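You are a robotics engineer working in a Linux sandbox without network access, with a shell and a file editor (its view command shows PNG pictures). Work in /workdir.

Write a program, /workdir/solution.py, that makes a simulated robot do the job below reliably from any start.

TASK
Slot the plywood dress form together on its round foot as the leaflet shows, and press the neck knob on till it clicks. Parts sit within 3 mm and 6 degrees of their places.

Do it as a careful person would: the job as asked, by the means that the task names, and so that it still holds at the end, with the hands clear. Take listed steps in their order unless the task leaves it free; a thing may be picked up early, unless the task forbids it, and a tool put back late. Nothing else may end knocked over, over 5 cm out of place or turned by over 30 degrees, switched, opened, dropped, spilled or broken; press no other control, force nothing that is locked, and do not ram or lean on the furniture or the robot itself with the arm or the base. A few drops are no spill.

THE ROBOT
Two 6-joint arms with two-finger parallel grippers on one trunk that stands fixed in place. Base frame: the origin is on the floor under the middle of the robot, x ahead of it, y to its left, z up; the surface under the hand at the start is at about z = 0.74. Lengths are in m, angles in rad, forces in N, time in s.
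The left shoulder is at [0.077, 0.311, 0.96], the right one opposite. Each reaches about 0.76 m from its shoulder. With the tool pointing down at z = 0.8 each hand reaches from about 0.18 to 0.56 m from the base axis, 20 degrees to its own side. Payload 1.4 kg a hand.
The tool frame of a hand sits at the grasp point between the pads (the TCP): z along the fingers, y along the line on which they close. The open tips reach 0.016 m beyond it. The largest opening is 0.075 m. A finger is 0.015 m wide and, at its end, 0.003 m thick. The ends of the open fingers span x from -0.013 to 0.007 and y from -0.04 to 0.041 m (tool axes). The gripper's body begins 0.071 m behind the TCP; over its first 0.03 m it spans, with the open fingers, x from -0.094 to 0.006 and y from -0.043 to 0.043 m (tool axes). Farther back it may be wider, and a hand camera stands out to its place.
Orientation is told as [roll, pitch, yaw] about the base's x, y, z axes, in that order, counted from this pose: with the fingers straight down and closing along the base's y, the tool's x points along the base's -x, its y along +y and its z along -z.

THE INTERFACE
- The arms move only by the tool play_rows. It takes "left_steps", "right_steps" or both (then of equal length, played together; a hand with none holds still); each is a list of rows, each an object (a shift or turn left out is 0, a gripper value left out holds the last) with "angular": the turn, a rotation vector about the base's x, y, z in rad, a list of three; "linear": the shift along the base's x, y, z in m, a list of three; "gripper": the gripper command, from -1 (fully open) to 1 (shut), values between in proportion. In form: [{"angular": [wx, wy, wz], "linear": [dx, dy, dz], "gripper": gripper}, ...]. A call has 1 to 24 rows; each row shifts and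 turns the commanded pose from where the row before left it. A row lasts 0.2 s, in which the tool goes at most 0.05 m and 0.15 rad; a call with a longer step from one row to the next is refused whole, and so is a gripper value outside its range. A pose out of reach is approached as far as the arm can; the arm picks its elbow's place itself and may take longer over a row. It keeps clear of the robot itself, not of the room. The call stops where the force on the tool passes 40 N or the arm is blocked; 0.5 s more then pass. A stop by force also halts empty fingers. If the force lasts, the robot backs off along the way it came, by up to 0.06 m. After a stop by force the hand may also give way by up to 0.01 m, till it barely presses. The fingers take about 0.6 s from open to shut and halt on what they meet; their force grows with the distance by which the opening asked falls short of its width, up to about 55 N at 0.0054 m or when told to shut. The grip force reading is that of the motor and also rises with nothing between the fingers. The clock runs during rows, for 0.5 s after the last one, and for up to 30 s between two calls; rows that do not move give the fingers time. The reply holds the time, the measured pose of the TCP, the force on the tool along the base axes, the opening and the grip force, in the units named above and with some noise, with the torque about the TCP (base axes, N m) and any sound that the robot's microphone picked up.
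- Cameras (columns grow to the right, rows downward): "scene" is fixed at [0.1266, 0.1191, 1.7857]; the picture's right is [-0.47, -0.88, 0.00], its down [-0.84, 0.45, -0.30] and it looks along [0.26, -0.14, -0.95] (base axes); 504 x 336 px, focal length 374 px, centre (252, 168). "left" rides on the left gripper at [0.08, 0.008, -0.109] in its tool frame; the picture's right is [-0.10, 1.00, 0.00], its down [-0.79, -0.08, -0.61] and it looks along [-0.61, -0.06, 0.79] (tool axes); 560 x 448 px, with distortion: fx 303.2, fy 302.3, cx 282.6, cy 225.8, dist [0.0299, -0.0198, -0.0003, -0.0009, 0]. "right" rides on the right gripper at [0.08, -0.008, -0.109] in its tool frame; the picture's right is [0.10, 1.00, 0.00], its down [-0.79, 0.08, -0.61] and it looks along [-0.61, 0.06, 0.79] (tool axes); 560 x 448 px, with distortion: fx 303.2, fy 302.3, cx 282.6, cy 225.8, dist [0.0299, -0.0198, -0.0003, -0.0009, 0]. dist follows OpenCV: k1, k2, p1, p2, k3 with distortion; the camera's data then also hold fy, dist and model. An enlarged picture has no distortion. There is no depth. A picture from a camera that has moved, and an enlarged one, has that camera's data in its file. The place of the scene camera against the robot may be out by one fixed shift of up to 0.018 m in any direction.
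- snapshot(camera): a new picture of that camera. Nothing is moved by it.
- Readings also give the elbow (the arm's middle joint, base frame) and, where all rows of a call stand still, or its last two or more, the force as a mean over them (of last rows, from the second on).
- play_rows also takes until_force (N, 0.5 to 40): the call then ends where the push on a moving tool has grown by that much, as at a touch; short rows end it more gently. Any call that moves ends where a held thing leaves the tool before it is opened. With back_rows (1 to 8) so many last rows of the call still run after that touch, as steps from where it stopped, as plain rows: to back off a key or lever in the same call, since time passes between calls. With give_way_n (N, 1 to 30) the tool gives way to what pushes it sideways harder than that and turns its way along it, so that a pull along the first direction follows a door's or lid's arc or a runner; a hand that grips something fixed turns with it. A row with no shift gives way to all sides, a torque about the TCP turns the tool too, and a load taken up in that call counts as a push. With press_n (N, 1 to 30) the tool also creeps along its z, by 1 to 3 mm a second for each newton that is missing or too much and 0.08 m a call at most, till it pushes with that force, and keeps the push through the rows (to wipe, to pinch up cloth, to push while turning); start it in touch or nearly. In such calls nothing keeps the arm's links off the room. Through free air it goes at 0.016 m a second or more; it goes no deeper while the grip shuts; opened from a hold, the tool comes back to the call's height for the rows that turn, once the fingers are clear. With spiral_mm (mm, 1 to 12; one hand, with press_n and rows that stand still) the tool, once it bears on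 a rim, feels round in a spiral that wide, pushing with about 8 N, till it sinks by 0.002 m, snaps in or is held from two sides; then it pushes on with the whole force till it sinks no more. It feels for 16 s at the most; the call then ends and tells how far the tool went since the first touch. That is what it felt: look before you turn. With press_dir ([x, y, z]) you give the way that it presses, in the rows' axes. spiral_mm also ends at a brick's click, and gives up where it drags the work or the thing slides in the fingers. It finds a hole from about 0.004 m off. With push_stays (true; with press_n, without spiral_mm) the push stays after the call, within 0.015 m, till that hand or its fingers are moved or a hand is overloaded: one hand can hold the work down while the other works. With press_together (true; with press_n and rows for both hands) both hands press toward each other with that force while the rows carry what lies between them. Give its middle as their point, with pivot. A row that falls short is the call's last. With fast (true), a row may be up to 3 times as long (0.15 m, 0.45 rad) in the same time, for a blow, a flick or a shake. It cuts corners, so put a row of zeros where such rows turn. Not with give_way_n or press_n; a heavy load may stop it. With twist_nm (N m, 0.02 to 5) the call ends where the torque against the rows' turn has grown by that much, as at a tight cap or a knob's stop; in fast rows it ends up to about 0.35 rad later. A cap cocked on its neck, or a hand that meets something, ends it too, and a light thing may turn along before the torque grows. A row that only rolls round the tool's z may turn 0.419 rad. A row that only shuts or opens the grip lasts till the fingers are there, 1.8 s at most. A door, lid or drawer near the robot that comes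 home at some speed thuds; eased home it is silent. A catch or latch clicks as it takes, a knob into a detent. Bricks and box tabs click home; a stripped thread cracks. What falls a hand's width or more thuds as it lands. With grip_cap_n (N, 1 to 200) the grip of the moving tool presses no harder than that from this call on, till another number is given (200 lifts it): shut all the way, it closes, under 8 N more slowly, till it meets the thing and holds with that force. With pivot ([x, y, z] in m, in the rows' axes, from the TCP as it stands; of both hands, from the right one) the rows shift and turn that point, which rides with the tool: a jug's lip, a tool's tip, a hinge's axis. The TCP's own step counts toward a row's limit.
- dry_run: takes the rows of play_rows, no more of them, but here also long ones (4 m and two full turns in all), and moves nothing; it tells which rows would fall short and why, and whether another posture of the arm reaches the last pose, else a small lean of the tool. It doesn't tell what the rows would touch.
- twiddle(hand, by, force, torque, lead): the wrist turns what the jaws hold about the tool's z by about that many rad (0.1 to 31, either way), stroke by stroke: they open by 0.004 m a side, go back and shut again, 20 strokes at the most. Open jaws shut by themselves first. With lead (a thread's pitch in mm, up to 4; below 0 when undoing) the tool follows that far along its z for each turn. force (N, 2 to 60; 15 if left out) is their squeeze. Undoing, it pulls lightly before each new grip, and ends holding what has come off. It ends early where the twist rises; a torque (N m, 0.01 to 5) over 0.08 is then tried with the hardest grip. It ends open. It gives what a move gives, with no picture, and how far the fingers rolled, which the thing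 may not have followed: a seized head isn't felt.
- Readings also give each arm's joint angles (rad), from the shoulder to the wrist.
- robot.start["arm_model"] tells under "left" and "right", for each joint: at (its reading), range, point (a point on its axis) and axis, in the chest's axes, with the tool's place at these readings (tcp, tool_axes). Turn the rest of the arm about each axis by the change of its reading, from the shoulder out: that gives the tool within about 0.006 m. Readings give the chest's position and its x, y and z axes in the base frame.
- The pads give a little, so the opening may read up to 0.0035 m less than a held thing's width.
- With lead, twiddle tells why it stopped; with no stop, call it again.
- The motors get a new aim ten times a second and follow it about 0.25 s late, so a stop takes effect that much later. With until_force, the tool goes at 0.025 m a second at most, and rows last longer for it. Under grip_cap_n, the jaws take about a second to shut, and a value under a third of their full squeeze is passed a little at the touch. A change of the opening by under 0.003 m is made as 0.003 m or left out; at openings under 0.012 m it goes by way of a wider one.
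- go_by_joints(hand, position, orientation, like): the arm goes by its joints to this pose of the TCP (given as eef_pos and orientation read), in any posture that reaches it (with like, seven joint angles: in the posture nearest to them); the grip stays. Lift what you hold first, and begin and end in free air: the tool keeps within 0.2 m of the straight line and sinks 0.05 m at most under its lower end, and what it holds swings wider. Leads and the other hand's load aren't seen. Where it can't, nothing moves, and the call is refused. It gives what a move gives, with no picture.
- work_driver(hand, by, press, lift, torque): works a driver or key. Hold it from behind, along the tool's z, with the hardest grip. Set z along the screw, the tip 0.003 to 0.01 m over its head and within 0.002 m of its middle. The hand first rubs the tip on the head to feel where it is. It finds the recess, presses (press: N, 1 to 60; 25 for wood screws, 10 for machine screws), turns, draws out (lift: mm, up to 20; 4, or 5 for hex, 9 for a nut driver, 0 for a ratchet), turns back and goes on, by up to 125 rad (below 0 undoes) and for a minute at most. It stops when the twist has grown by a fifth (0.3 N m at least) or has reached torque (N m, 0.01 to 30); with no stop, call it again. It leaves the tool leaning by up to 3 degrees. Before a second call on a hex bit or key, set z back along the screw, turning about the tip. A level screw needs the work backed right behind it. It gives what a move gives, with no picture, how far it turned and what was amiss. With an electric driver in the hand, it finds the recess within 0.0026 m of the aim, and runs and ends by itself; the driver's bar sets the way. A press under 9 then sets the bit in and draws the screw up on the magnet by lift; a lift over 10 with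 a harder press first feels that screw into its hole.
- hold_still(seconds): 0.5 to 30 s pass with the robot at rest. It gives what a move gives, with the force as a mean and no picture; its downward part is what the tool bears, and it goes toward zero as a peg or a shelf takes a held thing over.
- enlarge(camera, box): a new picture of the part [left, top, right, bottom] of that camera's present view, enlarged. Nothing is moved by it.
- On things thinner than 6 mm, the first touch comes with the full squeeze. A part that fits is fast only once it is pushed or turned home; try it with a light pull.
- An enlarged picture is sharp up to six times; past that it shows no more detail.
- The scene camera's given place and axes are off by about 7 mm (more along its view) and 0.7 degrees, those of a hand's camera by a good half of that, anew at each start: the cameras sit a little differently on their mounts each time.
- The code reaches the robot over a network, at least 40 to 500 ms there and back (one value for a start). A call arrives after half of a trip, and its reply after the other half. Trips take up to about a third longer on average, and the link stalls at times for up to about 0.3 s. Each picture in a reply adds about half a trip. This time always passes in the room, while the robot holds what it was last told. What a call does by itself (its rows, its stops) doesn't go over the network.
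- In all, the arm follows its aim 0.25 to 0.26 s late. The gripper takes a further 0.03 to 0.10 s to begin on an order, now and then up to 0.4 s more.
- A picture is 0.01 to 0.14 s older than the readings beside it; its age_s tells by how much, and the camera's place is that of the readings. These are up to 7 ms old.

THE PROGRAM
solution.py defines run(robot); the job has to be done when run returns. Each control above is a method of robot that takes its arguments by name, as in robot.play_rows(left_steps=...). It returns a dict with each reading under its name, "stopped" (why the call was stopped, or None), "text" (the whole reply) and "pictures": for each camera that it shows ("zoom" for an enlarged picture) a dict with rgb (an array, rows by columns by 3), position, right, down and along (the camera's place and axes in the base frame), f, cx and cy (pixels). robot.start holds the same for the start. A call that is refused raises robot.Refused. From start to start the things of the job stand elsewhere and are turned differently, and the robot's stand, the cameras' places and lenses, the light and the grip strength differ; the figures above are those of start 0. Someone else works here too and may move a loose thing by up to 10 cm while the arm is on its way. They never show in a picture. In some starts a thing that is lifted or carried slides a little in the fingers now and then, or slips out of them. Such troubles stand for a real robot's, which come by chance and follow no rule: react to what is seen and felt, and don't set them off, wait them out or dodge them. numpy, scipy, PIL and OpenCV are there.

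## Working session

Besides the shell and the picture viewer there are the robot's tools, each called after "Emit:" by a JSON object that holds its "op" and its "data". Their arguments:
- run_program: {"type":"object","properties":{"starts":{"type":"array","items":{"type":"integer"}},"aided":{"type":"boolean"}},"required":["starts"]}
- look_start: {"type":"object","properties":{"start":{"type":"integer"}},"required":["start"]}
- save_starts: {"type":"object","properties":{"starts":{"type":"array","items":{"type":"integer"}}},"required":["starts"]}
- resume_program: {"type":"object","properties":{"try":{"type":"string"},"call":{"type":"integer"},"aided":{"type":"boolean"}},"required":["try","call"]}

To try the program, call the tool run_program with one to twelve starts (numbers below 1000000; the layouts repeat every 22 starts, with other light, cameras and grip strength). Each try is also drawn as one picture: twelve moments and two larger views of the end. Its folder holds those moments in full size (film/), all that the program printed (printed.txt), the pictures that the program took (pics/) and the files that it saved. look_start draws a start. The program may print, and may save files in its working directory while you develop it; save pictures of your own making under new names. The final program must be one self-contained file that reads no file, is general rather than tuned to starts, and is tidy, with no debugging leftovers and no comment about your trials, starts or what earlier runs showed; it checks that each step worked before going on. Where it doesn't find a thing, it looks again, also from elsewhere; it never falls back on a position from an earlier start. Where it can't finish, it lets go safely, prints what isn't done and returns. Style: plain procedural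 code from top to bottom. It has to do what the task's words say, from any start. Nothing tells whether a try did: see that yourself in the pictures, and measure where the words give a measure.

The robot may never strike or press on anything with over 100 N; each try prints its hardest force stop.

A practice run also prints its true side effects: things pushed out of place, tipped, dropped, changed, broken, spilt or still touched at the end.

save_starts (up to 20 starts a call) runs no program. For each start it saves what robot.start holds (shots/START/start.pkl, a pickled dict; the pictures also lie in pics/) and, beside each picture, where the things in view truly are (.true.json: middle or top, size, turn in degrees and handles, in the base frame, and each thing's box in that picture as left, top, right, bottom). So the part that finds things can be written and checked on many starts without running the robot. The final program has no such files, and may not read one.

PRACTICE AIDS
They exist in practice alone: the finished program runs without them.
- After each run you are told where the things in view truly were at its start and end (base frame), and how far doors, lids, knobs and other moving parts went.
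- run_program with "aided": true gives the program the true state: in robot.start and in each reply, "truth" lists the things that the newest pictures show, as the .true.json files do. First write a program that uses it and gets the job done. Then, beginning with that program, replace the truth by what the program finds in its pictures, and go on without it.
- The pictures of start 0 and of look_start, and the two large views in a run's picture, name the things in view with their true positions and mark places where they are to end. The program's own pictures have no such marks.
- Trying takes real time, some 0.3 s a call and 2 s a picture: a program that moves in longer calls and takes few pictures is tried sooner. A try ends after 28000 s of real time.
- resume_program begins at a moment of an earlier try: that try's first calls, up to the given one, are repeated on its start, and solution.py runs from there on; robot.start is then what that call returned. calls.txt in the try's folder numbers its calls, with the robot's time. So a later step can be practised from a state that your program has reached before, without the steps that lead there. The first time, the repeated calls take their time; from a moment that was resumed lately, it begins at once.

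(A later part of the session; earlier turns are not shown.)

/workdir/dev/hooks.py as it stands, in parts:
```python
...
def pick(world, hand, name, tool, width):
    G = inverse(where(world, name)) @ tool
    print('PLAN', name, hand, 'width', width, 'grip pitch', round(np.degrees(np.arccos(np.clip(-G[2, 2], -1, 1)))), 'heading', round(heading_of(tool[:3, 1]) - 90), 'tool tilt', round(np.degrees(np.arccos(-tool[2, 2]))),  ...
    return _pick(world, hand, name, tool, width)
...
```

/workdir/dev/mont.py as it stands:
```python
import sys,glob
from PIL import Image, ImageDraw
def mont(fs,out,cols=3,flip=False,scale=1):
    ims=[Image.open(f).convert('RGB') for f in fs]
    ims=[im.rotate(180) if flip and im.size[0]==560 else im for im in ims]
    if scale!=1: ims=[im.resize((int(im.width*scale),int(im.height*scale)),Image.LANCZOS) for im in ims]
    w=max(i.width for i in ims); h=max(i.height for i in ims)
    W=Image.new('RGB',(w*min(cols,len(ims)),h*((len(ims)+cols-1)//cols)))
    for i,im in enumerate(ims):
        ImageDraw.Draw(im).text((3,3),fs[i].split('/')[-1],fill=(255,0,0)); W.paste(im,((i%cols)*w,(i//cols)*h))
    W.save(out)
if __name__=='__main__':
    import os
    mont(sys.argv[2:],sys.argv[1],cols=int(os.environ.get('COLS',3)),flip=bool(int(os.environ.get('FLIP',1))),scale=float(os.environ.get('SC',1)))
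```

Emit:
{"op": "run_program", "data": {"starts": [80015,80019,80020,80024,80026,80027,80028,80029,80030,80031,80032,80033]}}

```text
start 80015: the program ran to its end; ended at 1540 s after 856 calls; force stops 0; side effects: none; picture: runs/036_start80015/film.png
truly, at the start (base frame, m): weighted round foot middle [0.498, 0.057, 0.751], turned 1.0 degrees; short skirt panel middle [0.47, 0.282, 0.799], turned -93.0 degrees; tall skirt panel middle [0.625, 0.272, 0.811], turned -93.0 degrees; wide bodice panel middle [0.553, 0.327, 0.792], turned -93.0 degrees; narrow bodice panel middle [0.547, 0.225, 0.78], turned -93.0 degrees; large hoop middle [0.6, -0.213, 0.758], turned -91.0 degrees; middle hoop middle [0.459, -0.264, 0.758], turned -91.0 degrees; small hoop middle [0.491, -0.137, 0.758], turned -91.0 degrees; neck knob middle [0.564, -0.042, 0.753], turned 168.0 degrees; dress hoop board middle [0.53, -0.202, 0.748], turned -91.0 degrees; dress panel board middle [0.53, 0.278, 0.75], turned -93.0 degrees
truly, at the end (base frame, m): weighted round foot middle [0.498, 0.056, 0.751], turned 1.0 degrees; short skirt panel middle [0.498, 0.056, 0.801], turned -89.0 degrees; tall skirt panel middle [0.498, 0.056, 0.813], turned -179.0 degrees; wide bodice panel middle [0.498, 0.056, 0.896], turned -90.0 degrees; narrow bodice panel middle [0.494, 0.056, 0.908], turned 0.0 degrees; large hoop middle [0.499, 0.057, 0.78], turned -62.0 degrees; middle hoop middle [0.499, 0.056, 0.806], turned -52.0 degrees; small hoop middle [0.498, 0.056, 0.83], turned -48.0 degrees; neck knob middle [0.498, 0.056, 0.941], turned 38.0 degrees; cardboard base middle [0.507, -0.443, 0.745], turned 97.0 degrees; dress panel board middle [0.529, 0.277,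 0.75], turned -93.0 degrees; dress hoop board middle [0.53, -0.203, 0.748], turned -91.0 degrees
[v0 c0] SAY [('short skirt', 'lift', 0.8), ('narrow bodice', 'carry', 0.5)]
[v11 c43] SETDOWN knob [0.35 0.02 0.75] 1
[v18 c65] SAY DROP short skirt [460.07 288.57 820.25]
[v18 c68] setback: the short skirt slipped out of the fingers
[v24 c105] setback: the fingers did not close on the short skirt as they should
[v30 c144] setback: the fingers did not close on the short skirt as they should
[v36 c177] setback: the fingers did not close on the short skirt as they should
[v42 c215] setback: the fingers did not close on the short skirt as they should
[v45 c238] SAY DRAG short skirt [0.52 0.28 0.76] left [-0.04  0.08  0.  ]
[v47 c252] SAY DRAG short skirt [0.52 0.29 0.76] left [-0.09  0.    0.  ]
[v54 c289] setback: the left hand was held up
[v57 c306] SETDOWN short skirt [0.35 0.14 0.75] 2
[v136 c508] SETDOWN middle hoop [ 0.35 -0.06  0.75] 2
[v192 c669] SAY DROP narrow bodice [ 536.79  186.05 1010.88]
[v192 c672] setback: the narrow bodice slipped out of the fingers
[v200 c711] SETDOWN narrow bodice [ 0.35 -0.14  0.76] 65
[v240 c853] done: the knob has clicked
views 240 calls 856 real 1872 sim 1539.4

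start 80019: the program ran to its end; ended at 1452 s after 801 calls; force stops 0; side effects: none; picture: runs/036_start80019/film.png
truly, at the start (base frame, m): weighted round foot middle [0.565, -0.014, 0.751], turned -140.0 degrees; short skirt panel middle [0.467, 0.247, 0.799], turned -91.0 degrees; tall skirt panel middle [0.622, 0.243, 0.811], turned -91.0 degrees; wide bodice panel middle [0.548, 0.295, 0.792], turned -91.0 degrees; narrow bodice panel middle [0.546, 0.193, 0.78], turned -91.0 degrees; large hoop middle [0.61, -0.265, 0.758], turned -90.0 degrees; middle hoop middle [0.47, -0.317, 0.758], turned -90.0 degrees; small hoop middle [0.5, -0.19, 0.758], turned -90.0 degrees; neck knob middle [0.566, -0.375, 0.761], turned -32.0 degrees; cardboard base middle [0.522, -0.496, 0.745], turned 78.0 degrees; dress panel board middle [0.527, 0.245, 0.75], turned -91.0 degrees; dress hoop board middle [0.54, -0.255, 0.748], turned -90.0 degrees
truly, at the end (base frame, m): weighted round foot middle [0.567, -0.013, 0.751], turned -166.0 degrees; short skirt panel middle [0.567, -0.014, 0.801], turned -166.0 degrees; tall skirt panel middle [0.567, -0.014, 0.813], turned -77.0 degrees; wide bodice panel middle [0.567, -0.014, 0.896], turned -167.0 degrees; narrow bodice panel middle [0.567, -0.011, 0.908], turned -77.0 degrees; large hoop middle [0.568, -0.014, 0.78], turned -101.0 degrees; middle hoop middle [0.567, -0.014, 0.806], turned 36.0 degrees; small hoop middle [0.567, -0.014, 0.83], turned -55.0 degrees; neck knob middle [0.567, -0.014, 0.941], turned 46.0 degrees; cardboard base middle [0.522, -0.496, 0.745], turned 78.0 degrees; dress panel board middle [0.527, 0.245, 0.75], turned -91.0 degrees; dress hoop board middle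 [0.54, -0.255, 0.748], turned -90.0 degrees
[v0 c0] SAY [('tall skirt', 'carry', 0.85), ('middle hoop', 'carry', 0.9)]
[v53 c149] SAY turned -28
[v57 c162] SAY DROP tall skirt [581.13  22.59 957.47]
[v57 c165] setback: the tall skirt slipped out of the fingers
[v85 c267] SETDOWN tall skirt [ 0.43 -0.06  0.8 ] 65
[v120 c361] SETDOWN large hoop [0.35 0.03 0.75] 2
[v149 c450] SAY DROP middle hoop [564.11 -29.08 928.01]
[v149 c453] setback: the middle hoop slipped out of the fingers
[v156 c496] SETDOWN middle hoop [0.35 0.02 0.75] 9
[v250 c798] done: the knob has clicked
views 250 calls 801 real 1778 sim 1451.7

start 80020: the program ran to its end; ended at 1548 s after 820 calls; force stops 0; side effects: none; picture: runs/036_start80020/film.png
truly, at the start (base frame, m): weighted round foot middle [0.461, 0.086, 0.751], turned 167.0 degrees; short skirt panel middle [0.456, 0.322, 0.799], turned -89.0 degrees; tall skirt panel middle [0.611, 0.323, 0.811], turned -89.0 degrees; wide bodice panel middle [0.536, 0.373, 0.792], turned -89.0 degrees; narrow bodice panel middle [0.537, 0.271, 0.78], turned -89.0 degrees; large hoop middle [0.61, -0.165, 0.758], turned -90.0 degrees; middle hoop middle [0.47, -0.217, 0.758], turned -90.0 degrees; small hoop middle [0.5, -0.09, 0.758], turned -90.0 degrees; neck knob middle [0.441, 0.007, 0.753], turned 156.0 degrees; cardboard base middle [0.516, -0.401, 0.745], turned 75.0 degrees; dress panel board middle [0.516, 0.322, 0.75], turned -89.0 degrees
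truly, at the end (base frame, m): weighted round foot middle [0.468, 0.081, 0.751], turned 167.0 degrees; short skirt panel middle [0.351, -0.138, 0.742], turned -4.0 degrees; tall skirt panel middle [0.611, 0.323, 0.811], turned -89.0 degrees; wide bodice panel middle [0.536, 0.373, 0.792], turned -89.0 degrees; narrow bodice panel middle [0.537, 0.271, 0.78], turned -89.0 degrees; large hoop middle [0.613, -0.165, 0.758], turned -89.0 degrees; middle hoop middle [0.474, -0.219, 0.758], turned -89.0 degrees; small hoop middle [0.502, -0.091, 0.758], turned -89.0 degrees; neck knob middle [0.324, -0.066, 0.753], turned -78.0 degrees; cardboard base middle [0.516, -0.401, 0.745], turned 75.0 degrees; dress panel board middle [0.516, 0.322, 0.75], turned -89.0 degrees; dress hoop board middle [0.543, -0.156, 0.748], turned -89.0 degrees
[v0 c0] SAY [('short skirt', 'carry', 0.55), ('narrow bodice', 'carry', 0.85)]
[v11 c42] SETDOWN knob [ 0.35 -0.06  0.75] 2
[v17 c65] SAY DROP short skirt [484.66 210.91 873.56]
[v17 c68] setback: the short skirt slipped out of the fingers
[v23 c100] SAY stopped in row 6 (left hand): the held thing left the tool; the commanded pose is now the measured one []
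[v23 c100] setback: the short skirt slipped out of the fingers
[v31 c139] SETDOWN short skirt [0.35 0.14 0.74] 1
[v36 c161] setback: the fingers did not close on the short skirt as they should
[v43 c202] setback: the left hand was held up
[v51 c243] SETDOWN short skirt [0.35 0.1  0.74] 1
[v55 c262] setback: the fingers did not close on the short skirt as they should
[v61 c298] setback: the fingers did not close on the short skirt as they should
[v67 c337] setback: the fingers did not close on the short skirt as they should
[v74 c376] setback: the fingers did not close on the short skirt as they should
[v81 c415] setback: the fingers did not close on the short skirt as they should
[v88 c456] setback: the fingers did not close on the short skirt as they should
[v95 c497] setback: the fingers did not close on the short skirt as they should
[v116 c598] setback: the fingers did not close on the short skirt as they should
[v123 c638] setback: the fingers did not close on the short skirt as they should
[v130 c679] setback: the fingers did not close on the short skirt as they should
[v139 c730] SETDOWN short skirt [ 0.35 -0.14  0.75] 1
[v143 c754] setback: the fingers did not close on the short skirt as they should
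[v149 c795] setback: the fingers did not close on the short skirt as they should
[v152 c816] not done: not in its seat: short skirt, tall skirt, large hoop, middle hoop, small hoop, wide bodice, narrow bodice, knob
[v152 c816] not done: the knob has not clicked
views 152 calls 820 real 1337 sim 1547.8

start 80024: the program ran to its end; ended at 1431 s after 779 calls; force stops 0; side effects: none; picture: runs/036_start80024/film.png
truly, at the start (base frame, m): weighted round foot middle [0.531, 0.041, 0.751], turned -117.0 degrees; short skirt panel middle [0.469, 0.301, 0.799], turned -100.0 degrees; tall skirt panel middle [0.622, 0.273, 0.811], turned -100.0 degrees; wide bodice panel middle [0.557, 0.336, 0.792], turned -100.0 degrees; narrow bodice panel middle [0.539, 0.236, 0.78], turned -100.0 degrees; large hoop middle [0.605, -0.212, 0.758], turned -89.0 degrees; middle hoop middle [0.466, -0.266, 0.758], turned -89.0 degrees; small hoop middle [0.494, -0.139, 0.758], turned -89.0 degrees; neck knob middle [0.362, -0.289, 0.753], turned -15.0 degrees; dress panel board middle [0.528, 0.29, 0.75], turned -100.0 degrees; cardboard base middle [0.622, -0.46, 0.745], turned 95.0 degrees
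truly, at the end (base frame, m): weighted round foot middle [0.531, 0.041, 0.751], turned -117.0 degrees; short skirt panel middle [0.312, -0.042, 0.742], turned 149.0 degrees; tall skirt panel middle [0.622, 0.274, 0.811], turned -101.0 degrees; wide bodice panel middle [0.558, 0.337, 0.792], turned -101.0 degrees; narrow bodice panel middle [0.539, 0.237, 0.78], turned -101.0 degrees; large hoop middle [0.605, -0.212, 0.758], turned -89.0 degrees; middle hoop middle [0.466, -0.266, 0.758], turned -89.0 degrees; small hoop middle [0.494, -0.139, 0.758], turned -89.0 degrees; neck knob middle [0.275, 0.045, 0.753], turned 108.0 degrees; dress panel board middle [0.529, 0.292, 0.75], turned -101.0 degrees; dress hoop board middle [0.535, -0.203, 0.748], turned -89.0 degrees; cardboard base middle [0.622, -0.46, 0.745], turned 95.0 degrees
[v0 c0] SAY [('short skirt', 'carry', 0.1), ('wide bodice', 'carry', 0.75)]
[v23 c63] SETDOWN knob [0.35 0.02 0.75] 1
[v30 c88] SAY DROP short skirt [472.62 307.72 871.39]
[v30 c91] setback: the short skirt slipped out of the fingers
[v42 c137] SETDOWN short skirt [0.39 0.1  0.74] 1
[v46 c156] setback: the fingers did not close on the short skirt as they should
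[v52 c193] setback: the fingers did not close on the short skirt as they should
[v59 c232] setback: the fingers did not close on the short skirt as they should
[v66 c270] setback: the fingers did not close on the short skirt as they should
[v72 c305] setback: the fingers did not close on the short skirt as they should
[v81 c355] SETDOWN short skirt [0.39 0.1  0.74] 1
[v85 c372] setback: the fingers did not close on the short skirt as they should
[v92 c411] setback: the fingers did not close on the short skirt as they should
[v99 c454] setback: the fingers did not close on the short skirt as they should
[v106 c498] setback: the fingers did not close on the short skirt as they should
[v113 c541] setback: the fingers did not close on the short skirt as they should
[v120 c584] setback: the fingers did not close on the short skirt as they should
[v127 c625] setback: the fingers did not close on the short skirt as they should
[v134 c669] setback: the fingers did not close on the short skirt as they should
[v140 c710] setback: the fingers did not close on the short skirt as they should
[v147 c755] setback: the fingers did not close on the short skirt as they should
[v150 c776] not done: not in its seat: short skirt, tall skirt, large hoop, middle hoop, small hoop, wide bodice, narrow bodice, knob
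[v150 c776] not done: the knob has not clicked
views 150 calls 779 real 1156 sim 1431.1

start 80026: the program ran to its end; ended at 1243 s after 682 calls; force stops 0; side effects: none; picture: runs/036_start80026/film.png
truly, at the start (base frame, m): weighted round foot middle [0.541, 0.037, 0.751], turned -66.0 degrees; short skirt panel middle [0.489, 0.301, 0.799], turned -92.0 degrees; tall skirt panel middle [0.644, 0.296, 0.811], turned -92.0 degrees; wide bodice panel middle [0.571, 0.348, 0.792], turned -92.0 degrees; narrow bodice panel middle [0.567, 0.247, 0.78], turned -92.0 degrees; large hoop middle [0.61, -0.215, 0.758], turned -90.0 degrees; middle hoop middle [0.47, -0.267, 0.758], turned -90.0 degrees; small hoop middle [0.5, -0.14, 0.758], turned -90.0 degrees; neck knob middle [0.413, -0.135, 0.761], turned 79.0 degrees; cardboard base middle [0.48, -0.423, 0.745], turned 89.0 degrees; dress panel board middle [0.549, 0.299, 0.75], turned -92.0 degrees; dress hoop board middle [0.54, -0.205, 0.748], turned -90.0 degrees
truly, at the end (base frame, m): weighted round foot middle [0.541, 0.037, 0.751], turned -66.0 degrees; short skirt panel middle [0.375, 0.227, 0.742], turned -70.0 degrees; tall skirt panel middle [0.661, 0.308, 0.811], turned -88.0 degrees; wide bodice panel middle [0.587, 0.356, 0.792], turned -88.0 degrees; narrow bodice panel middle [0.591, 0.254, 0.78], turned -88.0 degrees; large hoop middle [0.61, -0.215, 0.758], turned -90.0 degrees; middle hoop middle [0.47, -0.267, 0.758], turned -90.0 degrees; small hoop middle [0.5, -0.14, 0.758], turned -90.0 degrees; neck knob middle [0.413, -0.135, 0.761], turned 79.0 degrees; cardboard base middle [0.48, -0.423, 0.745], turned 89.0 degrees; dress panel board middle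 [0.568, 0.305, 0.75], turned -88.0 degrees; dress hoop board middle [0.54, -0.205, 0.748], turned -90.0 degrees
[v0 c0] SAY [('short skirt', 'carry', 0.7), ('large hoop', 'carry', 0.8), ('narrow bodice', 'carry', 0.7)]
[v14 c39] SAY DROP short skirt [537.53  92.73 917.37]
[v14 c42] setback: the short skirt slipped out of the fingers
[v24 c100] SETDOWN short skirt [0.35 0.06 0.74] 1
[v27 c115] setback: the short skirt is not where it was
[v34 c153] setback: the fingers did not close on the short skirt as they should
[v41 c193] setback: the fingers did not close on the short skirt as they should
[v48 c238] setback: the fingers did not close on the short skirt as they should
[v54 c274] setback: the fingers did not close on the short skirt as they should
[v60 c309] setback: the fingers did not close on the short skirt as they should
[v66 c344] setback: the fingers did not close on the short skirt as they should
[v72 c380] setback: the fingers did not close on the short skirt as they should
[v79 c418] setback: the fingers did not close on the short skirt as they should
[v85 c454] setback: the fingers did not close on the short skirt as they should
[v91 c491] setback: the fingers did not close on the short skirt as they should
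[v98 c531] setback: the fingers did not close on the short skirt as they should
[v104 c567] setback: the fingers did not close on the short skirt as they should
[v110 c603] setback: the fingers did not close on the short skirt as they should
[v117 c649] setback: the fingers did not close on the short skirt as they should
[v120 c679] not done: not in its seat: short skirt, tall skirt, large hoop, middle hoop, small hoop, wide bodice, narrow bodice, knob
[v120 c679] not done: the knob has not clicked
views 120 calls 682 real 951 sim 1242.6

start 80027: the program ran to its end; ended at 1612 s after 737 calls; force stops 0; side effects: none; picture: runs/036_start80027/film.png
truly, at the start (base frame, m): weighted round foot middle [0.498, 0.033, 0.751], turned -30.0 degrees; short skirt panel middle [0.474, 0.296, 0.799], turned -95.0 degrees; tall skirt panel middle [0.629, 0.283, 0.811], turned -95.0 degrees; wide bodice panel middle [0.558, 0.339, 0.792], turned -95.0 degrees; narrow bodice panel middle [0.55, 0.238, 0.78], turned -95.0 degrees; large hoop middle [0.61, -0.215, 0.758], turned -90.0 degrees; middle hoop middle [0.47, -0.267, 0.758], turned -90.0 degrees; small hoop middle [0.5, -0.14, 0.758], turned -90.0 degrees; neck knob middle [0.327, -0.118, 0.753], turned -85.0 degrees; dress hoop board middle [0.54, -0.205, 0.748], turned -90.0 degrees; dress panel board middle [0.534, 0.291, 0.75], turned -95.0 degrees
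truly, at the end (base frame, m): weighted round foot middle [0.498, 0.033, 0.751], turned -30.0 degrees; short skirt panel middle [0.336, 0.207, 0.742], turned 140.0 degrees; tall skirt panel middle [0.645, 0.297, 0.811], turned -98.0 degrees; wide bodice panel middle [0.581, 0.357, 0.792], turned -98.0 degrees; narrow bodice panel middle [0.563, 0.258, 0.78], turned -98.0 degrees; large hoop middle [0.61, -0.215, 0.758], turned -90.0 degrees; middle hoop middle [0.47, -0.267, 0.758], turned -90.0 degrees; small hoop middle [0.5, -0.14, 0.758], turned -90.0 degrees; neck knob middle [0.327, -0.118, 0.753], turned -85.0 degrees; dress panel board middle [0.552, 0.311, 0.75], turned -98.0 degrees; cardboard base middle [0.576, -0.457, 0.745], turned 61.0 degrees; dress hoop board middle [0.54, -0.205, 0.748], turned -90.0 degrees
[v0 c0] SAY [('short skirt', 'carry', 0.45), ('small hoop', 'carry', 0.8), ('wide bodice', 'carry', 0.5)]
[v19 c54] SAY DROP short skirt [499.42 192.79 875.58]
[v19 c57] setback: the short skirt slipped out of the fingers
[v27 c96] SETDOWN short skirt [0.35 0.1  0.74] 1
[v31 c119] setback: the fingers did not close on the short skirt as they should
[v38 c164] setback: the fingers did not close on the short skirt as they should
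[v45 c204] setback: the fingers did not close on the short skirt as they should
[v52 c244] setback: the fingers did not close on the short skirt as they should
[v59 c285] setback: the fingers did not close on the short skirt as they should
[v66 c328] setback: the fingers did not close on the short skirt as they should
[v72 c363] setback: the fingers did not close on the short skirt as they should
[v79 c401] setback: the fingers did not close on the short skirt as they should
[v86 c440] setback: the fingers did not close on the short skirt as they should
[v92 c477] setback: the fingers did not close on the short skirt as they should
[v98 c513] setback: the fingers did not close on the short skirt as they should
[v105 c551] setback: the fingers did not close on the short skirt as they should
[v111 c588] setback: the fingers did not close on the short skirt as they should
[v117 c642] setback: the fingers did not close on the short skirt as they should
[v124 c696] setback: the fingers did not close on the short skirt as they should
[v127 c734] not done: not in its seat: short skirt, tall skirt, large hoop, middle hoop, small hoop, wide bodice, narrow bodice, knob
[v127 c734] not done: the knob has not clicked
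views 127 calls 737 real 1115 sim 1612.1

start 80028: the program ran to its end; ended at 1729 s after 850 calls; force stops 0; side effects: none; picture: runs/036_start80028/film.png
truly, at the start (base frame, m): weighted round foot middle [0.516, 0.042, 0.751], turned 130.0 degrees; short skirt panel middle [0.476, 0.292, 0.799], turned -90.0 degrees; tall skirt panel middle [0.631, 0.292, 0.811], turned -90.0 degrees; wide bodice panel middle [0.556, 0.342, 0.792], turned -90.0 degrees; narrow bodice panel middle [0.556, 0.241, 0.78], turned -90.0 degrees; large hoop middle [0.61, -0.22, 0.758], turned -92.0 degrees; middle hoop middle [0.468, -0.267, 0.758], turned -92.0 degrees; small hoop middle [0.502, -0.141, 0.758], turned -92.0 degrees; neck knob middle [0.361, -0.235, 0.753], turned -76.0 degrees; cardboard base middle [0.549, -0.461, 0.745], turned 77.0 degrees; dress panel board middle [0.536, 0.292, 0.75], turned -90.0 degrees; dress hoop board middle [0.54, -0.207, 0.748], turned -92.0 degrees
truly, at the end (base frame, m): weighted round foot middle [0.519, 0.043, 0.751], turned 113.0 degrees; short skirt panel middle [0.519, 0.043, 0.801], turned -156.0 degrees; tall skirt panel middle [0.519, 0.044, 0.813], turned -66.0 degrees; wide bodice panel middle [0.519, 0.044, 0.896], turned -156.0 degrees; narrow bodice panel middle [0.52, 0.041, 0.908], turned 114.0 degrees; large hoop middle [0.518, 0.043, 0.78], turned -22.0 degrees; middle hoop middle [0.518, 0.044, 0.806], turned -15.0 degrees; small hoop middle [0.519, 0.043, 0.83], turned -33.0 degrees; neck knob middle [0.519, 0.044, 0.941], turned 152.0 degrees; cardboard base middle [0.549, -0.461, 0.745], turned 77.0 degrees; dress panel board middle [0.536, 0.292, 0.75], turned -90.0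 degrees; dress hoop board middle [0.54, -0.207, 0.748], turned -92.0 degrees
[v0 c0] SAY [('tall skirt', 'carry', 0.7), ('middle hoop', 'carry', 0.82), ('narrow bodice', 'carry', 0.9)]
[v23 c67] SETDOWN knob [0.35 0.1  0.76] 1
[v43 c137] SAY turned -12
[v47 c152] SAY DROP tall skirt [557.2  101.45 946.68]
[v47 c155] setback: the tall skirt slipped out of the fingers
[v80 c264] SAY turned -20
[v85 c281] SETDOWN tall skirt [0.35 0.3  0.8 ] 65
[v91 c304] SETDOWN tall skirt [ 0.35 -0.02  0.74] 0
[v158 c474] SAY DROP middle hoop [528.31 -15.73 931.  ]
[v158 c477] setback: the middle hoop slipped out of the fingers
[v221 c671] SAY DROP narrow bodice [ 512.31   46.94 1009.12]
[v221 c674] setback: the narrow bodice slipped out of the fingers
[v232 c732] SETDOWN narrow bodice [ 0.35 -0.14  0.75] 1
[v268 c847] done: the knob has clicked
views 268 calls 850 real 1940 sim 1729.1

start 80029: the program ran to its end; ended at 1444 s after 761 calls; force stops 0; side effects: none; picture: runs/036_start80029/film.png
truly, at the start (base frame, m): weighted round foot middle [0.468, 0.153, 0.751], turned -106.0 degrees; short skirt panel middle [0.485, 0.387, 0.799], turned -91.0 degrees; tall skirt panel middle [0.64, 0.383, 0.811], turned -91.0 degrees; wide bodice panel middle [0.566, 0.435, 0.792], turned -91.0 degrees; narrow bodice panel middle [0.564, 0.333, 0.78], turned -91.0 degrees; large hoop middle [0.61, -0.115, 0.758], turned -90.0 degrees; middle hoop middle [0.47, -0.167, 0.758], turned -90.0 degrees; small hoop middle [0.5, -0.04, 0.758], turned -90.0 degrees; neck knob middle [0.408, -0.055, 0.761], turned 2.0 degrees; cardboard base middle [0.618, -0.344, 0.745], turned 103.0 degrees; dress panel board middle [0.545, 0.385, 0.75], turned -91.0 degrees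; dress hoop board middle [0.54, -0.105, 0.748], turned -90.0 degrees
truly, at the end (base frame, m): weighted round foot middle [0.47, 0.151, 0.751], turned -87.0 degrees; short skirt panel middle [0.47, 0.152, 0.801], turned -87.0 degrees; tall skirt panel middle [0.469, 0.152, 0.813], turned 3.0 degrees; wide bodice panel middle [0.469, 0.152, 0.896], turned -87.0 degrees; narrow bodice panel middle [0.472, 0.152, 0.908], turned -177.0 degrees; large hoop middle [0.47, 0.152, 0.78], turned -64.0 degrees; middle hoop middle [0.47, 0.152, 0.806], turned -130.0 degrees; small hoop middle [0.47, 0.152, 0.83], turned -134.0 degrees; neck knob middle [0.469, 0.152, 0.941], turned 16.0 degrees; dress panel board middle [0.54, 0.386, 0.75], turned -91.0 degrees; cardboard base middle [0.618, -0.344, 0.745], turned 103.0 degrees
[v0 c0] SAY [('tall skirt', 'carry', 0.2), ('large hoop', 'carry', 0.92), ('wide bodice', 'carry', 0.82)]
[v31 c114] SAY turned 20
[v35 c129] SAY DROP tall skirt [639.42 383.11 906.15]
[v35 c132] setback: the tall skirt slipped out of the fingers
[v56 c197] SAY DRAG tall skirt [0.6  0.47 0.76] left [-0.04  0.02  0.  ]
[v59 c214] SAY DRAG tall skirt [0.6  0.47 0.76] left [-0.04  0.08  0.  ]
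[v61 c230] SAY DRAG tall skirt [0.59 0.48 0.76] left [-0.08  0.04  0.  ]
[v63 c245] SAY DRAG tall skirt [0.59 0.49 0.76] left [-0.09  0.    0.  ]
[v65 c260] SAY DRAG tall skirt [0.58 0.49 0.76] left [-0.09  0.    0.  ]
[v67 c276] SAY DRAG tall skirt [0.58 0.49 0.76] left [-0.09  0.    0.  ]
[v102 c379] SAY DROP large hoop [463.18 151.27 921.58]
[v102 c382] setback: the large hoop slipped out of the fingers
[v144 c511] setback: the wide bodice is not where it was
[v153 c556] SETDOWN wide bodice [0.39 0.22 0.78] 65
[v158 c582] SAY DROP wide bodice [501.69 235.87 960.9 ]
[v158 c585] setback: the wide bodice slipped out of the fingers
[v212 c758] done: the knob has clicked
views 212 calls 761 real 1670 sim 1444.3

start 80030: the program ran to its end; ended at 5988 s after 1659 calls; force stops 0; side effects: none; picture: runs/036_start80030/film.png
truly, at the start (base frame, m): weighted round foot middle [0.47, 0.014, 0.751], turned 9.0 degrees; short skirt panel middle [0.454, 0.269, 0.799], turned -92.0 degrees; tall skirt panel middle [0.609, 0.263, 0.811], turned -92.0 degrees; wide bodice panel middle [0.536, 0.316, 0.792], turned -92.0 degrees; narrow bodice panel middle [0.532, 0.215, 0.78], turned -92.0 degrees; large hoop middle [0.61, -0.215, 0.758], turned -90.0 degrees; middle hoop middle [0.47, -0.267, 0.758], turned -90.0 degrees; small hoop middle [0.5, -0.14, 0.758], turned -90.0 degrees; neck knob middle [0.405, -0.114, 0.761], turned 19.0 degrees; cardboard base middle [0.621, -0.436, 0.745], turned 95.0 degrees; dress hoop board middle [0.54, -0.205, 0.748], turned -90.0 degrees; dress panel board middle [0.514, 0.267, 0.75], turned -92.0 degrees
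truly, at the end (base frame, m): weighted round foot middle [0.47, 0.014, 0.751], turned 9.0 degrees; short skirt panel middle [0.187, -0.015, 0.742], turned 67.0 degrees; tall skirt panel middle [0.608, 0.263, 0.811], turned -92.0 degrees; wide bodice panel middle [0.538, 0.316, 0.792], turned -92.0 degrees; narrow bodice panel middle [0.534, 0.214, 0.78], turned -92.0 degrees; large hoop middle [0.61, -0.215, 0.758], turned -90.0 degrees; middle hoop middle [0.47, -0.267, 0.758], turned -90.0 degrees; small hoop middle [0.5, -0.14, 0.758], turned -90.0 degrees; neck knob middle [0.405, -0.114, 0.761], turned 19.0 degrees; dress panel board middle [0.513, 0.267, 0.75], turned -92.0 degrees; dress hoop board middle [0.54, -0.205, 0.748], turned -90.0 degrees; cardboard base middle [0.621, -0.436, 0.745], turned 95.0 degrees
[v0 c0] SAY [('short skirt', 'carry', 0.2), ('large hoop', 'carry', 0.6), ('knob', 'carry', 0.8)]
[v12 c40] SAY DROP short skirt [459.82 256.87 870.46]
[v12 c43] setback: the short skirt slipped out of the fingers
[v20 c86] SETDOWN short skirt [0.35 0.06 0.74] 2
[v24 c104] setback: the fingers did not close on the short skirt as they should
[v31 c143] setback: the fingers did not close on the short skirt as they should
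[v38 c183] setback: the fingers did not close on the short skirt as they should
[v77 c307] setback: the short skirt cannot be found
[v115 c429] setback: the short skirt cannot be found
[v153 c553] setback: the short skirt cannot be found
[v191 c677] setback: the short skirt cannot be found
[v229 c801] setback: the short skirt cannot be found
[v267 c925] setback: the short skirt cannot be found
[v305 c1051] setback: the short skirt cannot be found
[v343 c1174] setback: the short skirt cannot be found
[v381 c1297] setback: the short skirt cannot be found
[v419 c1413] setback: the short skirt cannot be found
[v457 c1525] setback: the short skirt cannot be found
[v495 c1641] setback: the short skirt cannot be found
[v497 c1656] not done: not in its seat: short skirt, tall skirt, large hoop, middle hoop, small hoop, wide bodice, narrow bodice, knob
[v497 c1656] not done: the knob has not clicked
views 497 calls 1659 real 6815 sim 5987.7

start 80031: the program ran to its end; ended at 1566 s after 750 calls; force stops 0; side effects: none; picture: runs/036_start80031/film.png
truly, at the start (base frame, m): weighted round foot middle [0.522, 0.036, 0.751], turned -94.0 degrees; short skirt panel middle [0.471, 0.279, 0.799], turned -91.0 degrees; tall skirt panel middle [0.626, 0.277, 0.811], turned -91.0 degrees; wide bodice panel middle [0.552, 0.328, 0.792], turned -91.0 degrees; narrow bodice panel middle [0.55, 0.226, 0.78], turned -91.0 degrees; large hoop middle [0.61, -0.215, 0.758], turned -90.0 degrees; middle hoop middle [0.47, -0.267, 0.758], turned -90.0 degrees; small hoop middle [0.5, -0.14, 0.758], turned -90.0 degrees; neck knob middle [0.52, -0.081, 0.761], turned -90.0 degrees; cardboard base middle [0.566, -0.46, 0.745], turned 90.0 degrees; dress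 hoop board middle [0.54, -0.205, 0.748], turned -90.0 degrees; dress panel board middle [0.531, 0.278, 0.75], turned -91.0 degrees
truly, at the end (base frame, m): weighted round foot middle [0.522, 0.034, 0.751], turned -84.0 degrees; short skirt panel middle [0.523, 0.034, 0.801], turned -84.0 degrees; tall skirt panel middle [0.523, 0.034, 0.813], turned 6.0 degrees; wide bodice panel middle [0.523, 0.034, 0.896], turned -80.0 degrees; narrow bodice panel middle [0.52, 0.033, 0.908], turned 12.0 degrees; large hoop middle [0.523, 0.034, 0.78], turned -66.0 degrees; middle hoop middle [0.523, 0.034, 0.806], turned -166.0 degrees; small hoop middle [0.523, 0.035, 0.83], turned -36.0 degrees; neck knob middle [0.523, 0.034, 0.941], turned -89.0 degrees; cardboard base middle [0.566, -0.46, 0.745], turned 90.0 degrees; dress panel board middle [0.531, 0.278, 0.75], turned -91.0 degrees; dress hoop board middle [0.54, -0.205, 0.748], turned -90.0 degrees
[v0 c0] SAY [('tall skirt', 'carry', 0.45), ('middle hoop', 'carry', 0.7), ('narrow bodice', 'carry', 0.35)]
[v9 c36] SETDOWN knob [0.35 0.02 0.75] 1
[v33 c106] SAY turned 12
[v37 c120] SAY DROP tall skirt [609.13 203.75 947.42]
[v37 c123] setback: the tall skirt slipped out of the fingers
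[v45 c165] SETDOWN tall skirt [ 0.35 -0.06  0.74] 1
[v90 c303] SETDOWN middle hoop [ 0.39 -0.06  0.76] 8
[v96 c331] SETDOWN middle hoop [0.39 0.1  0.75] 8
[v100 c353] SAY DROP middle hoop [481.23  53.17 908.41]
[v100 c356] setback: the middle hoop slipped out of the fingers
[v161 c549] SAY DROP narrow bodice [ 555.93  219.44 1020.07]
[v161 c552] setback: the narrow bodice slipped out of the fingers
[v168 c591] SAY turned 20
[v173 c610] SETDOWN narrow bodice [0.35 0.1  0.75] 3
[v215 c747] not done: not in its seat: wide bodice
[v215 c747] done: the knob has clicked
views 215 calls 750 real 1880 sim 1565.4

start 80032: the program ran to its end; ended at 1156 s after 643 calls; force stops 0; side effects: none; picture: runs/036_start80032/film.png
truly, at the start (base frame, m): weighted round foot middle [0.576, 0.028, 0.751], turned -31.0 degrees; short skirt panel middle [0.469, 0.255, 0.799], turned -90.0 degrees; tall skirt panel middle [0.624, 0.256, 0.811], turned -90.0 degrees; wide bodice panel middle [0.548, 0.305, 0.792], turned -90.0 degrees; narrow bodice panel middle [0.549, 0.204, 0.78], turned -90.0 degrees; large hoop middle [0.61, -0.215, 0.758], turned -90.0 degrees; middle hoop middle [0.47, -0.267, 0.758], turned -90.0 degrees; small hoop middle [0.5, -0.14, 0.758], turned -90.0 degrees; neck knob middle [0.411, -0.115, 0.761], turned -156.0 degrees; cardboard base middle [0.54, -0.424, 0.745], turned 94.0 degrees; dress panel board middle [0.529, 0.255, 0.75], turned -90.0 degrees; dress hoop board middle [0.54, -0.205, 0.748], turned -90.0 degrees
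truly, at the end (base frame, m): weighted round foot middle [0.576, 0.028, 0.751], turned -31.0 degrees; short skirt panel middle [0.292, 0.074, 0.742], turned -41.0 degrees; tall skirt panel middle [0.624, 0.256, 0.811], turned -90.0 degrees; wide bodice panel middle [0.548, 0.305, 0.792], turned -90.0 degrees; narrow bodice panel middle [0.549, 0.204, 0.78], turned -90.0 degrees; large hoop middle [0.61, -0.215, 0.758], turned -90.0 degrees; middle hoop middle [0.47, -0.267, 0.758], turned -90.0 degrees; small hoop middle [0.5, -0.14, 0.758], turned -90.0 degrees; neck knob middle [0.411, -0.115, 0.761], turned -156.0 degrees; cardboard base middle [0.54, -0.424, 0.745], turned 94.0 degrees; dress panel board middle [0.529, 0.255, 0.75], turned -90.0 degrees; dress hoop board middle [0.54, -0.205, 0.748], turned -90.0 degrees
[v0 c0] SAY [('short skirt', 'carry', 0.62), ('small hoop', 'carry', 0.72), ('wide bodice', 'carry', 0.35)]
[v17 c45] SAY DROP short skirt [554.22 113.88 923.98]
[v17 c48] setback: the short skirt slipped out of the fingers
[v25 c96] setback: the fingers did not close on the short skirt as they should
[v32 c137] setback: the fingers did not close on the short skirt as they should
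[v41 c189] SETDOWN short skirt [0.35 0.06 0.74] 1
[v43 c200] setback: the short skirt is not where it was
[v47 c235] setback: the left hand has no free way
[v51 c270] setback: the left hand has no free way
[v55 c305] setback: the left hand has no free way
[v59 c340] setback: the left hand has no free way
[v63 c375] setback: the left hand has no free way
[v67 c410] setback: the left hand has no free way
[v71 c445] setback: the left hand has no free way
[v75 c480] setback: the left hand has no free way
[v79 c515] setback: the left hand has no free way
[v83 c550] setback: the left hand has no free way
[v87 c585] setback: the left hand has no free way
[v91 c620] setback: the left hand has no free way
[v94 c640] not done: not in its seat: short skirt, tall skirt, large hoop, middle hoop, small hoop, wide bodice, narrow bodice, knob
[v94 c640] not done: the knob has not clicked
views 94 calls 643 real 949 sim 1156.2

start 80033: the program ran to its end; ended at 1919 s after 1140 calls; force stops 0; side effects: none; picture: runs/036_start80033/film.png
truly, at the start (base frame, m): weighted round foot middle [0.586, 0.057, 0.751], turned 4.0 degrees; short skirt panel middle [0.446, 0.296, 0.799], turned -90.0 degrees; tall skirt panel middle [0.601, 0.295, 0.811], turned -90.0 degrees; wide bodice panel middle [0.526, 0.345, 0.792], turned -90.0 degrees; narrow bodice panel middle [0.525, 0.244, 0.78], turned -90.0 degrees; large hoop middle [0.61, -0.215, 0.758], turned -90.0 degrees; middle hoop middle [0.47, -0.267, 0.758], turned -90.0 degrees; small hoop middle [0.5, -0.14, 0.758], turned -90.0 degrees; neck knob middle [0.386, -0.134, 0.757], turned 8.0 degrees; cardboard base middle [0.562, -0.449, 0.745], turned 102.0 degrees; dress panel board middle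 [0.506, 0.295, 0.75], turned -90.0 degrees; dress hoop board middle [0.54, -0.205, 0.748], turned -90.0 degrees
truly, at the end (base frame, m): weighted round foot middle [0.588, 0.054, 0.751], turned 25.0 degrees; short skirt panel middle [0.588, 0.054, 0.801], turned -65.0 degrees; tall skirt panel middle [0.588, 0.054, 0.813], turned -155.0 degrees; wide bodice panel middle [0.588, 0.053, 0.896], turned -67.0 degrees; narrow bodice panel middle [0.592, 0.055, 0.908], turned -157.0 degrees; large hoop middle [0.588, 0.052, 0.78], turned -3.0 degrees; middle hoop middle [0.588, 0.053, 0.806], turned -23.0 degrees; small hoop middle [0.588, 0.053, 0.83], turned -107.0 degrees; neck knob middle [0.274, 0.443, 0.753], turned 136.0 degrees; dress panel board middle [0.505, 0.295, 0.75], turned -90.0 degrees; cardboard base middle [0.562, -0.449, 0.745], turned 102.0 degrees; dress hoop board middle [0.54, -0.205, 0.748], turned -90.0 degrees
[v0 c0] SAY [('large hoop', 'carry', 0.73), ('middle hoop', 'carry', 0.5), ('narrow bodice', 'carry', 0.6), ('knob', 'carry', 0.55)]
[v40 c116] SAY turned 16
[v73 c201] SAY DROP large hoop [598.02 -25.26 930.28]
[v73 c204] setback: the large hoop slipped out of the fingers
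[v100 c299] SAY DROP middle hoop [ 530.31 -158.19  940.49]
[v100 c302] setback: the middle hoop slipped out of the fingers
[v163 c493] SAY DROP narrow bodice [ 560.8   152.92 1024.86]
[v163 c496] setback: the narrow bodice slipped out of the fingers
[v170 c536] SAY turned 28
[v170 c536] SAY DRAG narrow bodice [0.6  0.14 0.74] left [-0.09  0.    0.  ]
[v176 c575] SAY turned 44
[v176 c575] SAY DRAG narrow bodice [0.58 0.14 0.74] left [-0.09  0.    0.  ]
[v182 c610] SAY turned 60
[v188 c630] SETDOWN narrow bodice [0.39 0.06 0.74] 0
[v192 c648] setback: the narrow bodice is not where it was
[v196 c685] setback: the left hand has no free way
[v199 c718] setback: the left hand has no free way
[v202 c751] setback: the left hand has no free way
[v205 c784] setback: the left hand has no free way
[v208 c817] setback: the left hand has no free way
[v211 c850] setback: the left hand has no free way
[v214 c883] setback: the left hand has no free way
[v217 c916] setback: the left hand has no free way
[v246 c1019] SAY DROP knob [ 370.27  367.66 1002.49]
[v246 c1022] setback: the knob slipped out of the fingers
[v253 c1050] setback: the knob is not where it was
[v257 c1077] setback: the knob is not where it was
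[v262 c1104] setback: the knob is not where it was
[v267 c1137] not done: not in its seat: knob
[v267 c1137] not done: the knob has not clicked
views 267 calls 1140 real 1800 sim 1919.0
```

```bash
cd /workdir/runs; for f in 036*/log.txt; do awk -v f=${f%/*} '/^PLAN short/{p=$0; want=($NF>30)} want&&/\] 1\.0 at/{print substr(f,10), p, "|", $(NF-7),$(NF-6),$(NF-5),$(NF-4),$(NF-3),$(NF-2),$(NF-1),$NF; want=0}' $f; done | sed 's/PLAN short skirt//; s/grip pitch/gp/; s/heading/h/; s/ tilt//g; s/width //' | cut -c1-120 | awk '{print $1,$2,$3,$5,"h"$7,"tool"$9,"part"$11,$16,$(NF-2),$NF}' | column -c 200
```

```text
bash: column: command not found
```

```bash
cd /workdir/runs; for f in 036*/log.txt; do awk -v f=${f%/*} '/^PLAN short/{p=$0; want=($NF>30)} want&&/\] 1\.0 at/{print substr(f,13), p, "|", $(NF-7),$(NF-6),$(NF-5),$(NF-4),$(NF-3),$(NF-2),$(NF-1),$NF; want=0}' $f; done | sed 's/PLAN short skirt//; s/grip pitch/gp/; s/heading/h/; s/ tilt//g; s/width //' | awk '{print $1,$3,"gp"$5,"h"$7,"t"$9,"p"$11,"o"$(NF-2)*1000,"l"$NF}' | paste - - - ;  FLIP=0 COLS=4 SC=0.75 python3 ../dev/mont.py /tmp/m1.png 036_start80024/v0{45,46,49,52,55,59,62,66}.jpg 036_start80026/v0{33,34,37,41}.jpg
```

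```text
15 44 gp110 h-3 t20 p90 o59.7 l3	15 44 gp110 h-3 t20 p90 o59.7 l6	15 44 gp110 h-2 t20 p90 o59.3 l8
15 44 gp110 h-6 t20 p90 o59.7 l5	15 58 gp140 h-3 t50 p90 o58.9 l7	15 58 gp55 h39 t30 p85 o58.9 l5
20 58 gp105 h-17 t15 p93 o58.6 l3	20 58 gp65 h40 t25 p90 o0 l11	20 58 gp85 h-135 t5 p90 o58.3 l3
20 58 gp70 h60 t20 p90 o0 l11	20 58 gp60 h60 t30 p90 o0 l6	20 58 gp45 h-119 t45 p90 o0 l7
20 58 gp70 h61 t20 p90 o0 l9	20 58 gp70 h58 t20 p90 o0 l11	20 58 gp70 h58 t20 p90 o0 l8
20 58 gp70 h-21 t20 p90 o0 l6	20 58 gp55 h-255 t35 p90 o37 l6	20 58 gp55 h-256 t35 p90 o37 l8
20 58 gp55 h-256 t35 p90 o0 l7	20 58 gp85 h-81 t5 p90 o59.1 l7	20 58 gp60 h-259 t32 p92 o0 l14
20 58 gp65 h88 t25 p90 o0 l12	24 38 gp80 h-10 t20 p100 o37.4 l1	24 58 gp65 h-119 t25 p90 o0 l11
24 58 gp60 h-123 t30 p90 o37.2 l7	24 58 gp55 h-124 t35 p90 o19.1 l9	24 58 gp65 h-122 t25 p90 o0 l7
24 58 gp70 h-125 t20 p90 o0 l3	24 58 gp85 h-28 t10 p93 o59.2 l7	24 58 gp70 h60 t20 p90 o0 l7
24 58 gp60 h61 t30 p90 o37 l10	24 58 gp65 h60 t25 p90 o0 l11	24 58 gp60 h60 t30 p90 o0 l11
24 58 gp60 h61 t31 p91 o37 l10	24 58 gp65 h64 t25 p90 o0 l11	24 58 gp60 h64 t30 p90 o0 l12
24 58 gp70 h65 t20 p90 o0 l11	24 58 gp55 h64 t35 p90 o0 l8	24 58 gp60 h61 t30 p90 o0 l8
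26 58 gp90 h-52 t8 p98 o59.2 l6	26 58 gp55 h-141 t35 p90 o37.1 l6	26 58 gp55 h-142 t35 p90 o0 l8
26 58 gp60 h-133 t29 p89 o0 l11	26 58 gp55 h-135 t35 p90 o0 l8	26 58 gp65 h-134 t25 p90 o0 l6
26 58 gp65 h-138 t25 p90 o0 l7	26 58 gp70 h-140 t20 p90 o0 l5	26 58 gp55 h-141 t35 p90 o0 l5
26 58 gp55 h-143 t35 p90 o0 l5	26 58 gp60 h-145 t30 p90 o0 l9	26 58 gp65 h-146 t25 p90 o0 l11
26 58 gp65 h-148 t25 p90 o0 l6	26 58 gp55 h-151 t35 p90 o0 l8	26 58 gp60 h-155 t30 p90 o0 l5
27 58 gp110 h-15 t22 p93 o58.3 l5	27 58 gp55 h-100 t34 p89 o0 l7	27 58 gp55 h-102 t34 p89 o0 l12
27 58 gp70 h-102 t20 p90 o0 l11	27 58 gp55 h-105 t35 p90 o0 l9	27 58 gp65 h-108 t26 p91 o0 l10
27 58 gp70 h-109 t20 p90 o0 l10	27 58 gp60 h-109 t30 p90 o0 l4	27 58 gp55 h-110 t35 p90 o0 l5
27 58 gp60 h-113 t30 p90 o0 l5	27 58 gp65 h-112 t25 p90 o0 l4	27 58 gp60 h-115 t30 p90 o0 l3
27 58 gp65 h-117 t26 p91 o0 l4	27 58 gp55 h-119 t35 p90 o0 l4	27 58 gp55 h-124 t35 p90 o0 l4
27 58 gp65 h-126 t25 p90 o0 l3	30 44 gp110 h9 t32 p78 o42.8 l8	30 58 gp65 h39 t25 p90 o0 l10
30 58 gp60 h41 t30 p90 o0 l6	30 58 gp65 h44 t25 p90 o0 l9	32 58 gp55 h-192 t34 p89 o0 l13
32 58 gp55 h-193 t35 p90 o0 l8	32 58 gp95 h-13 t6 p92 o57.9 l7	
```

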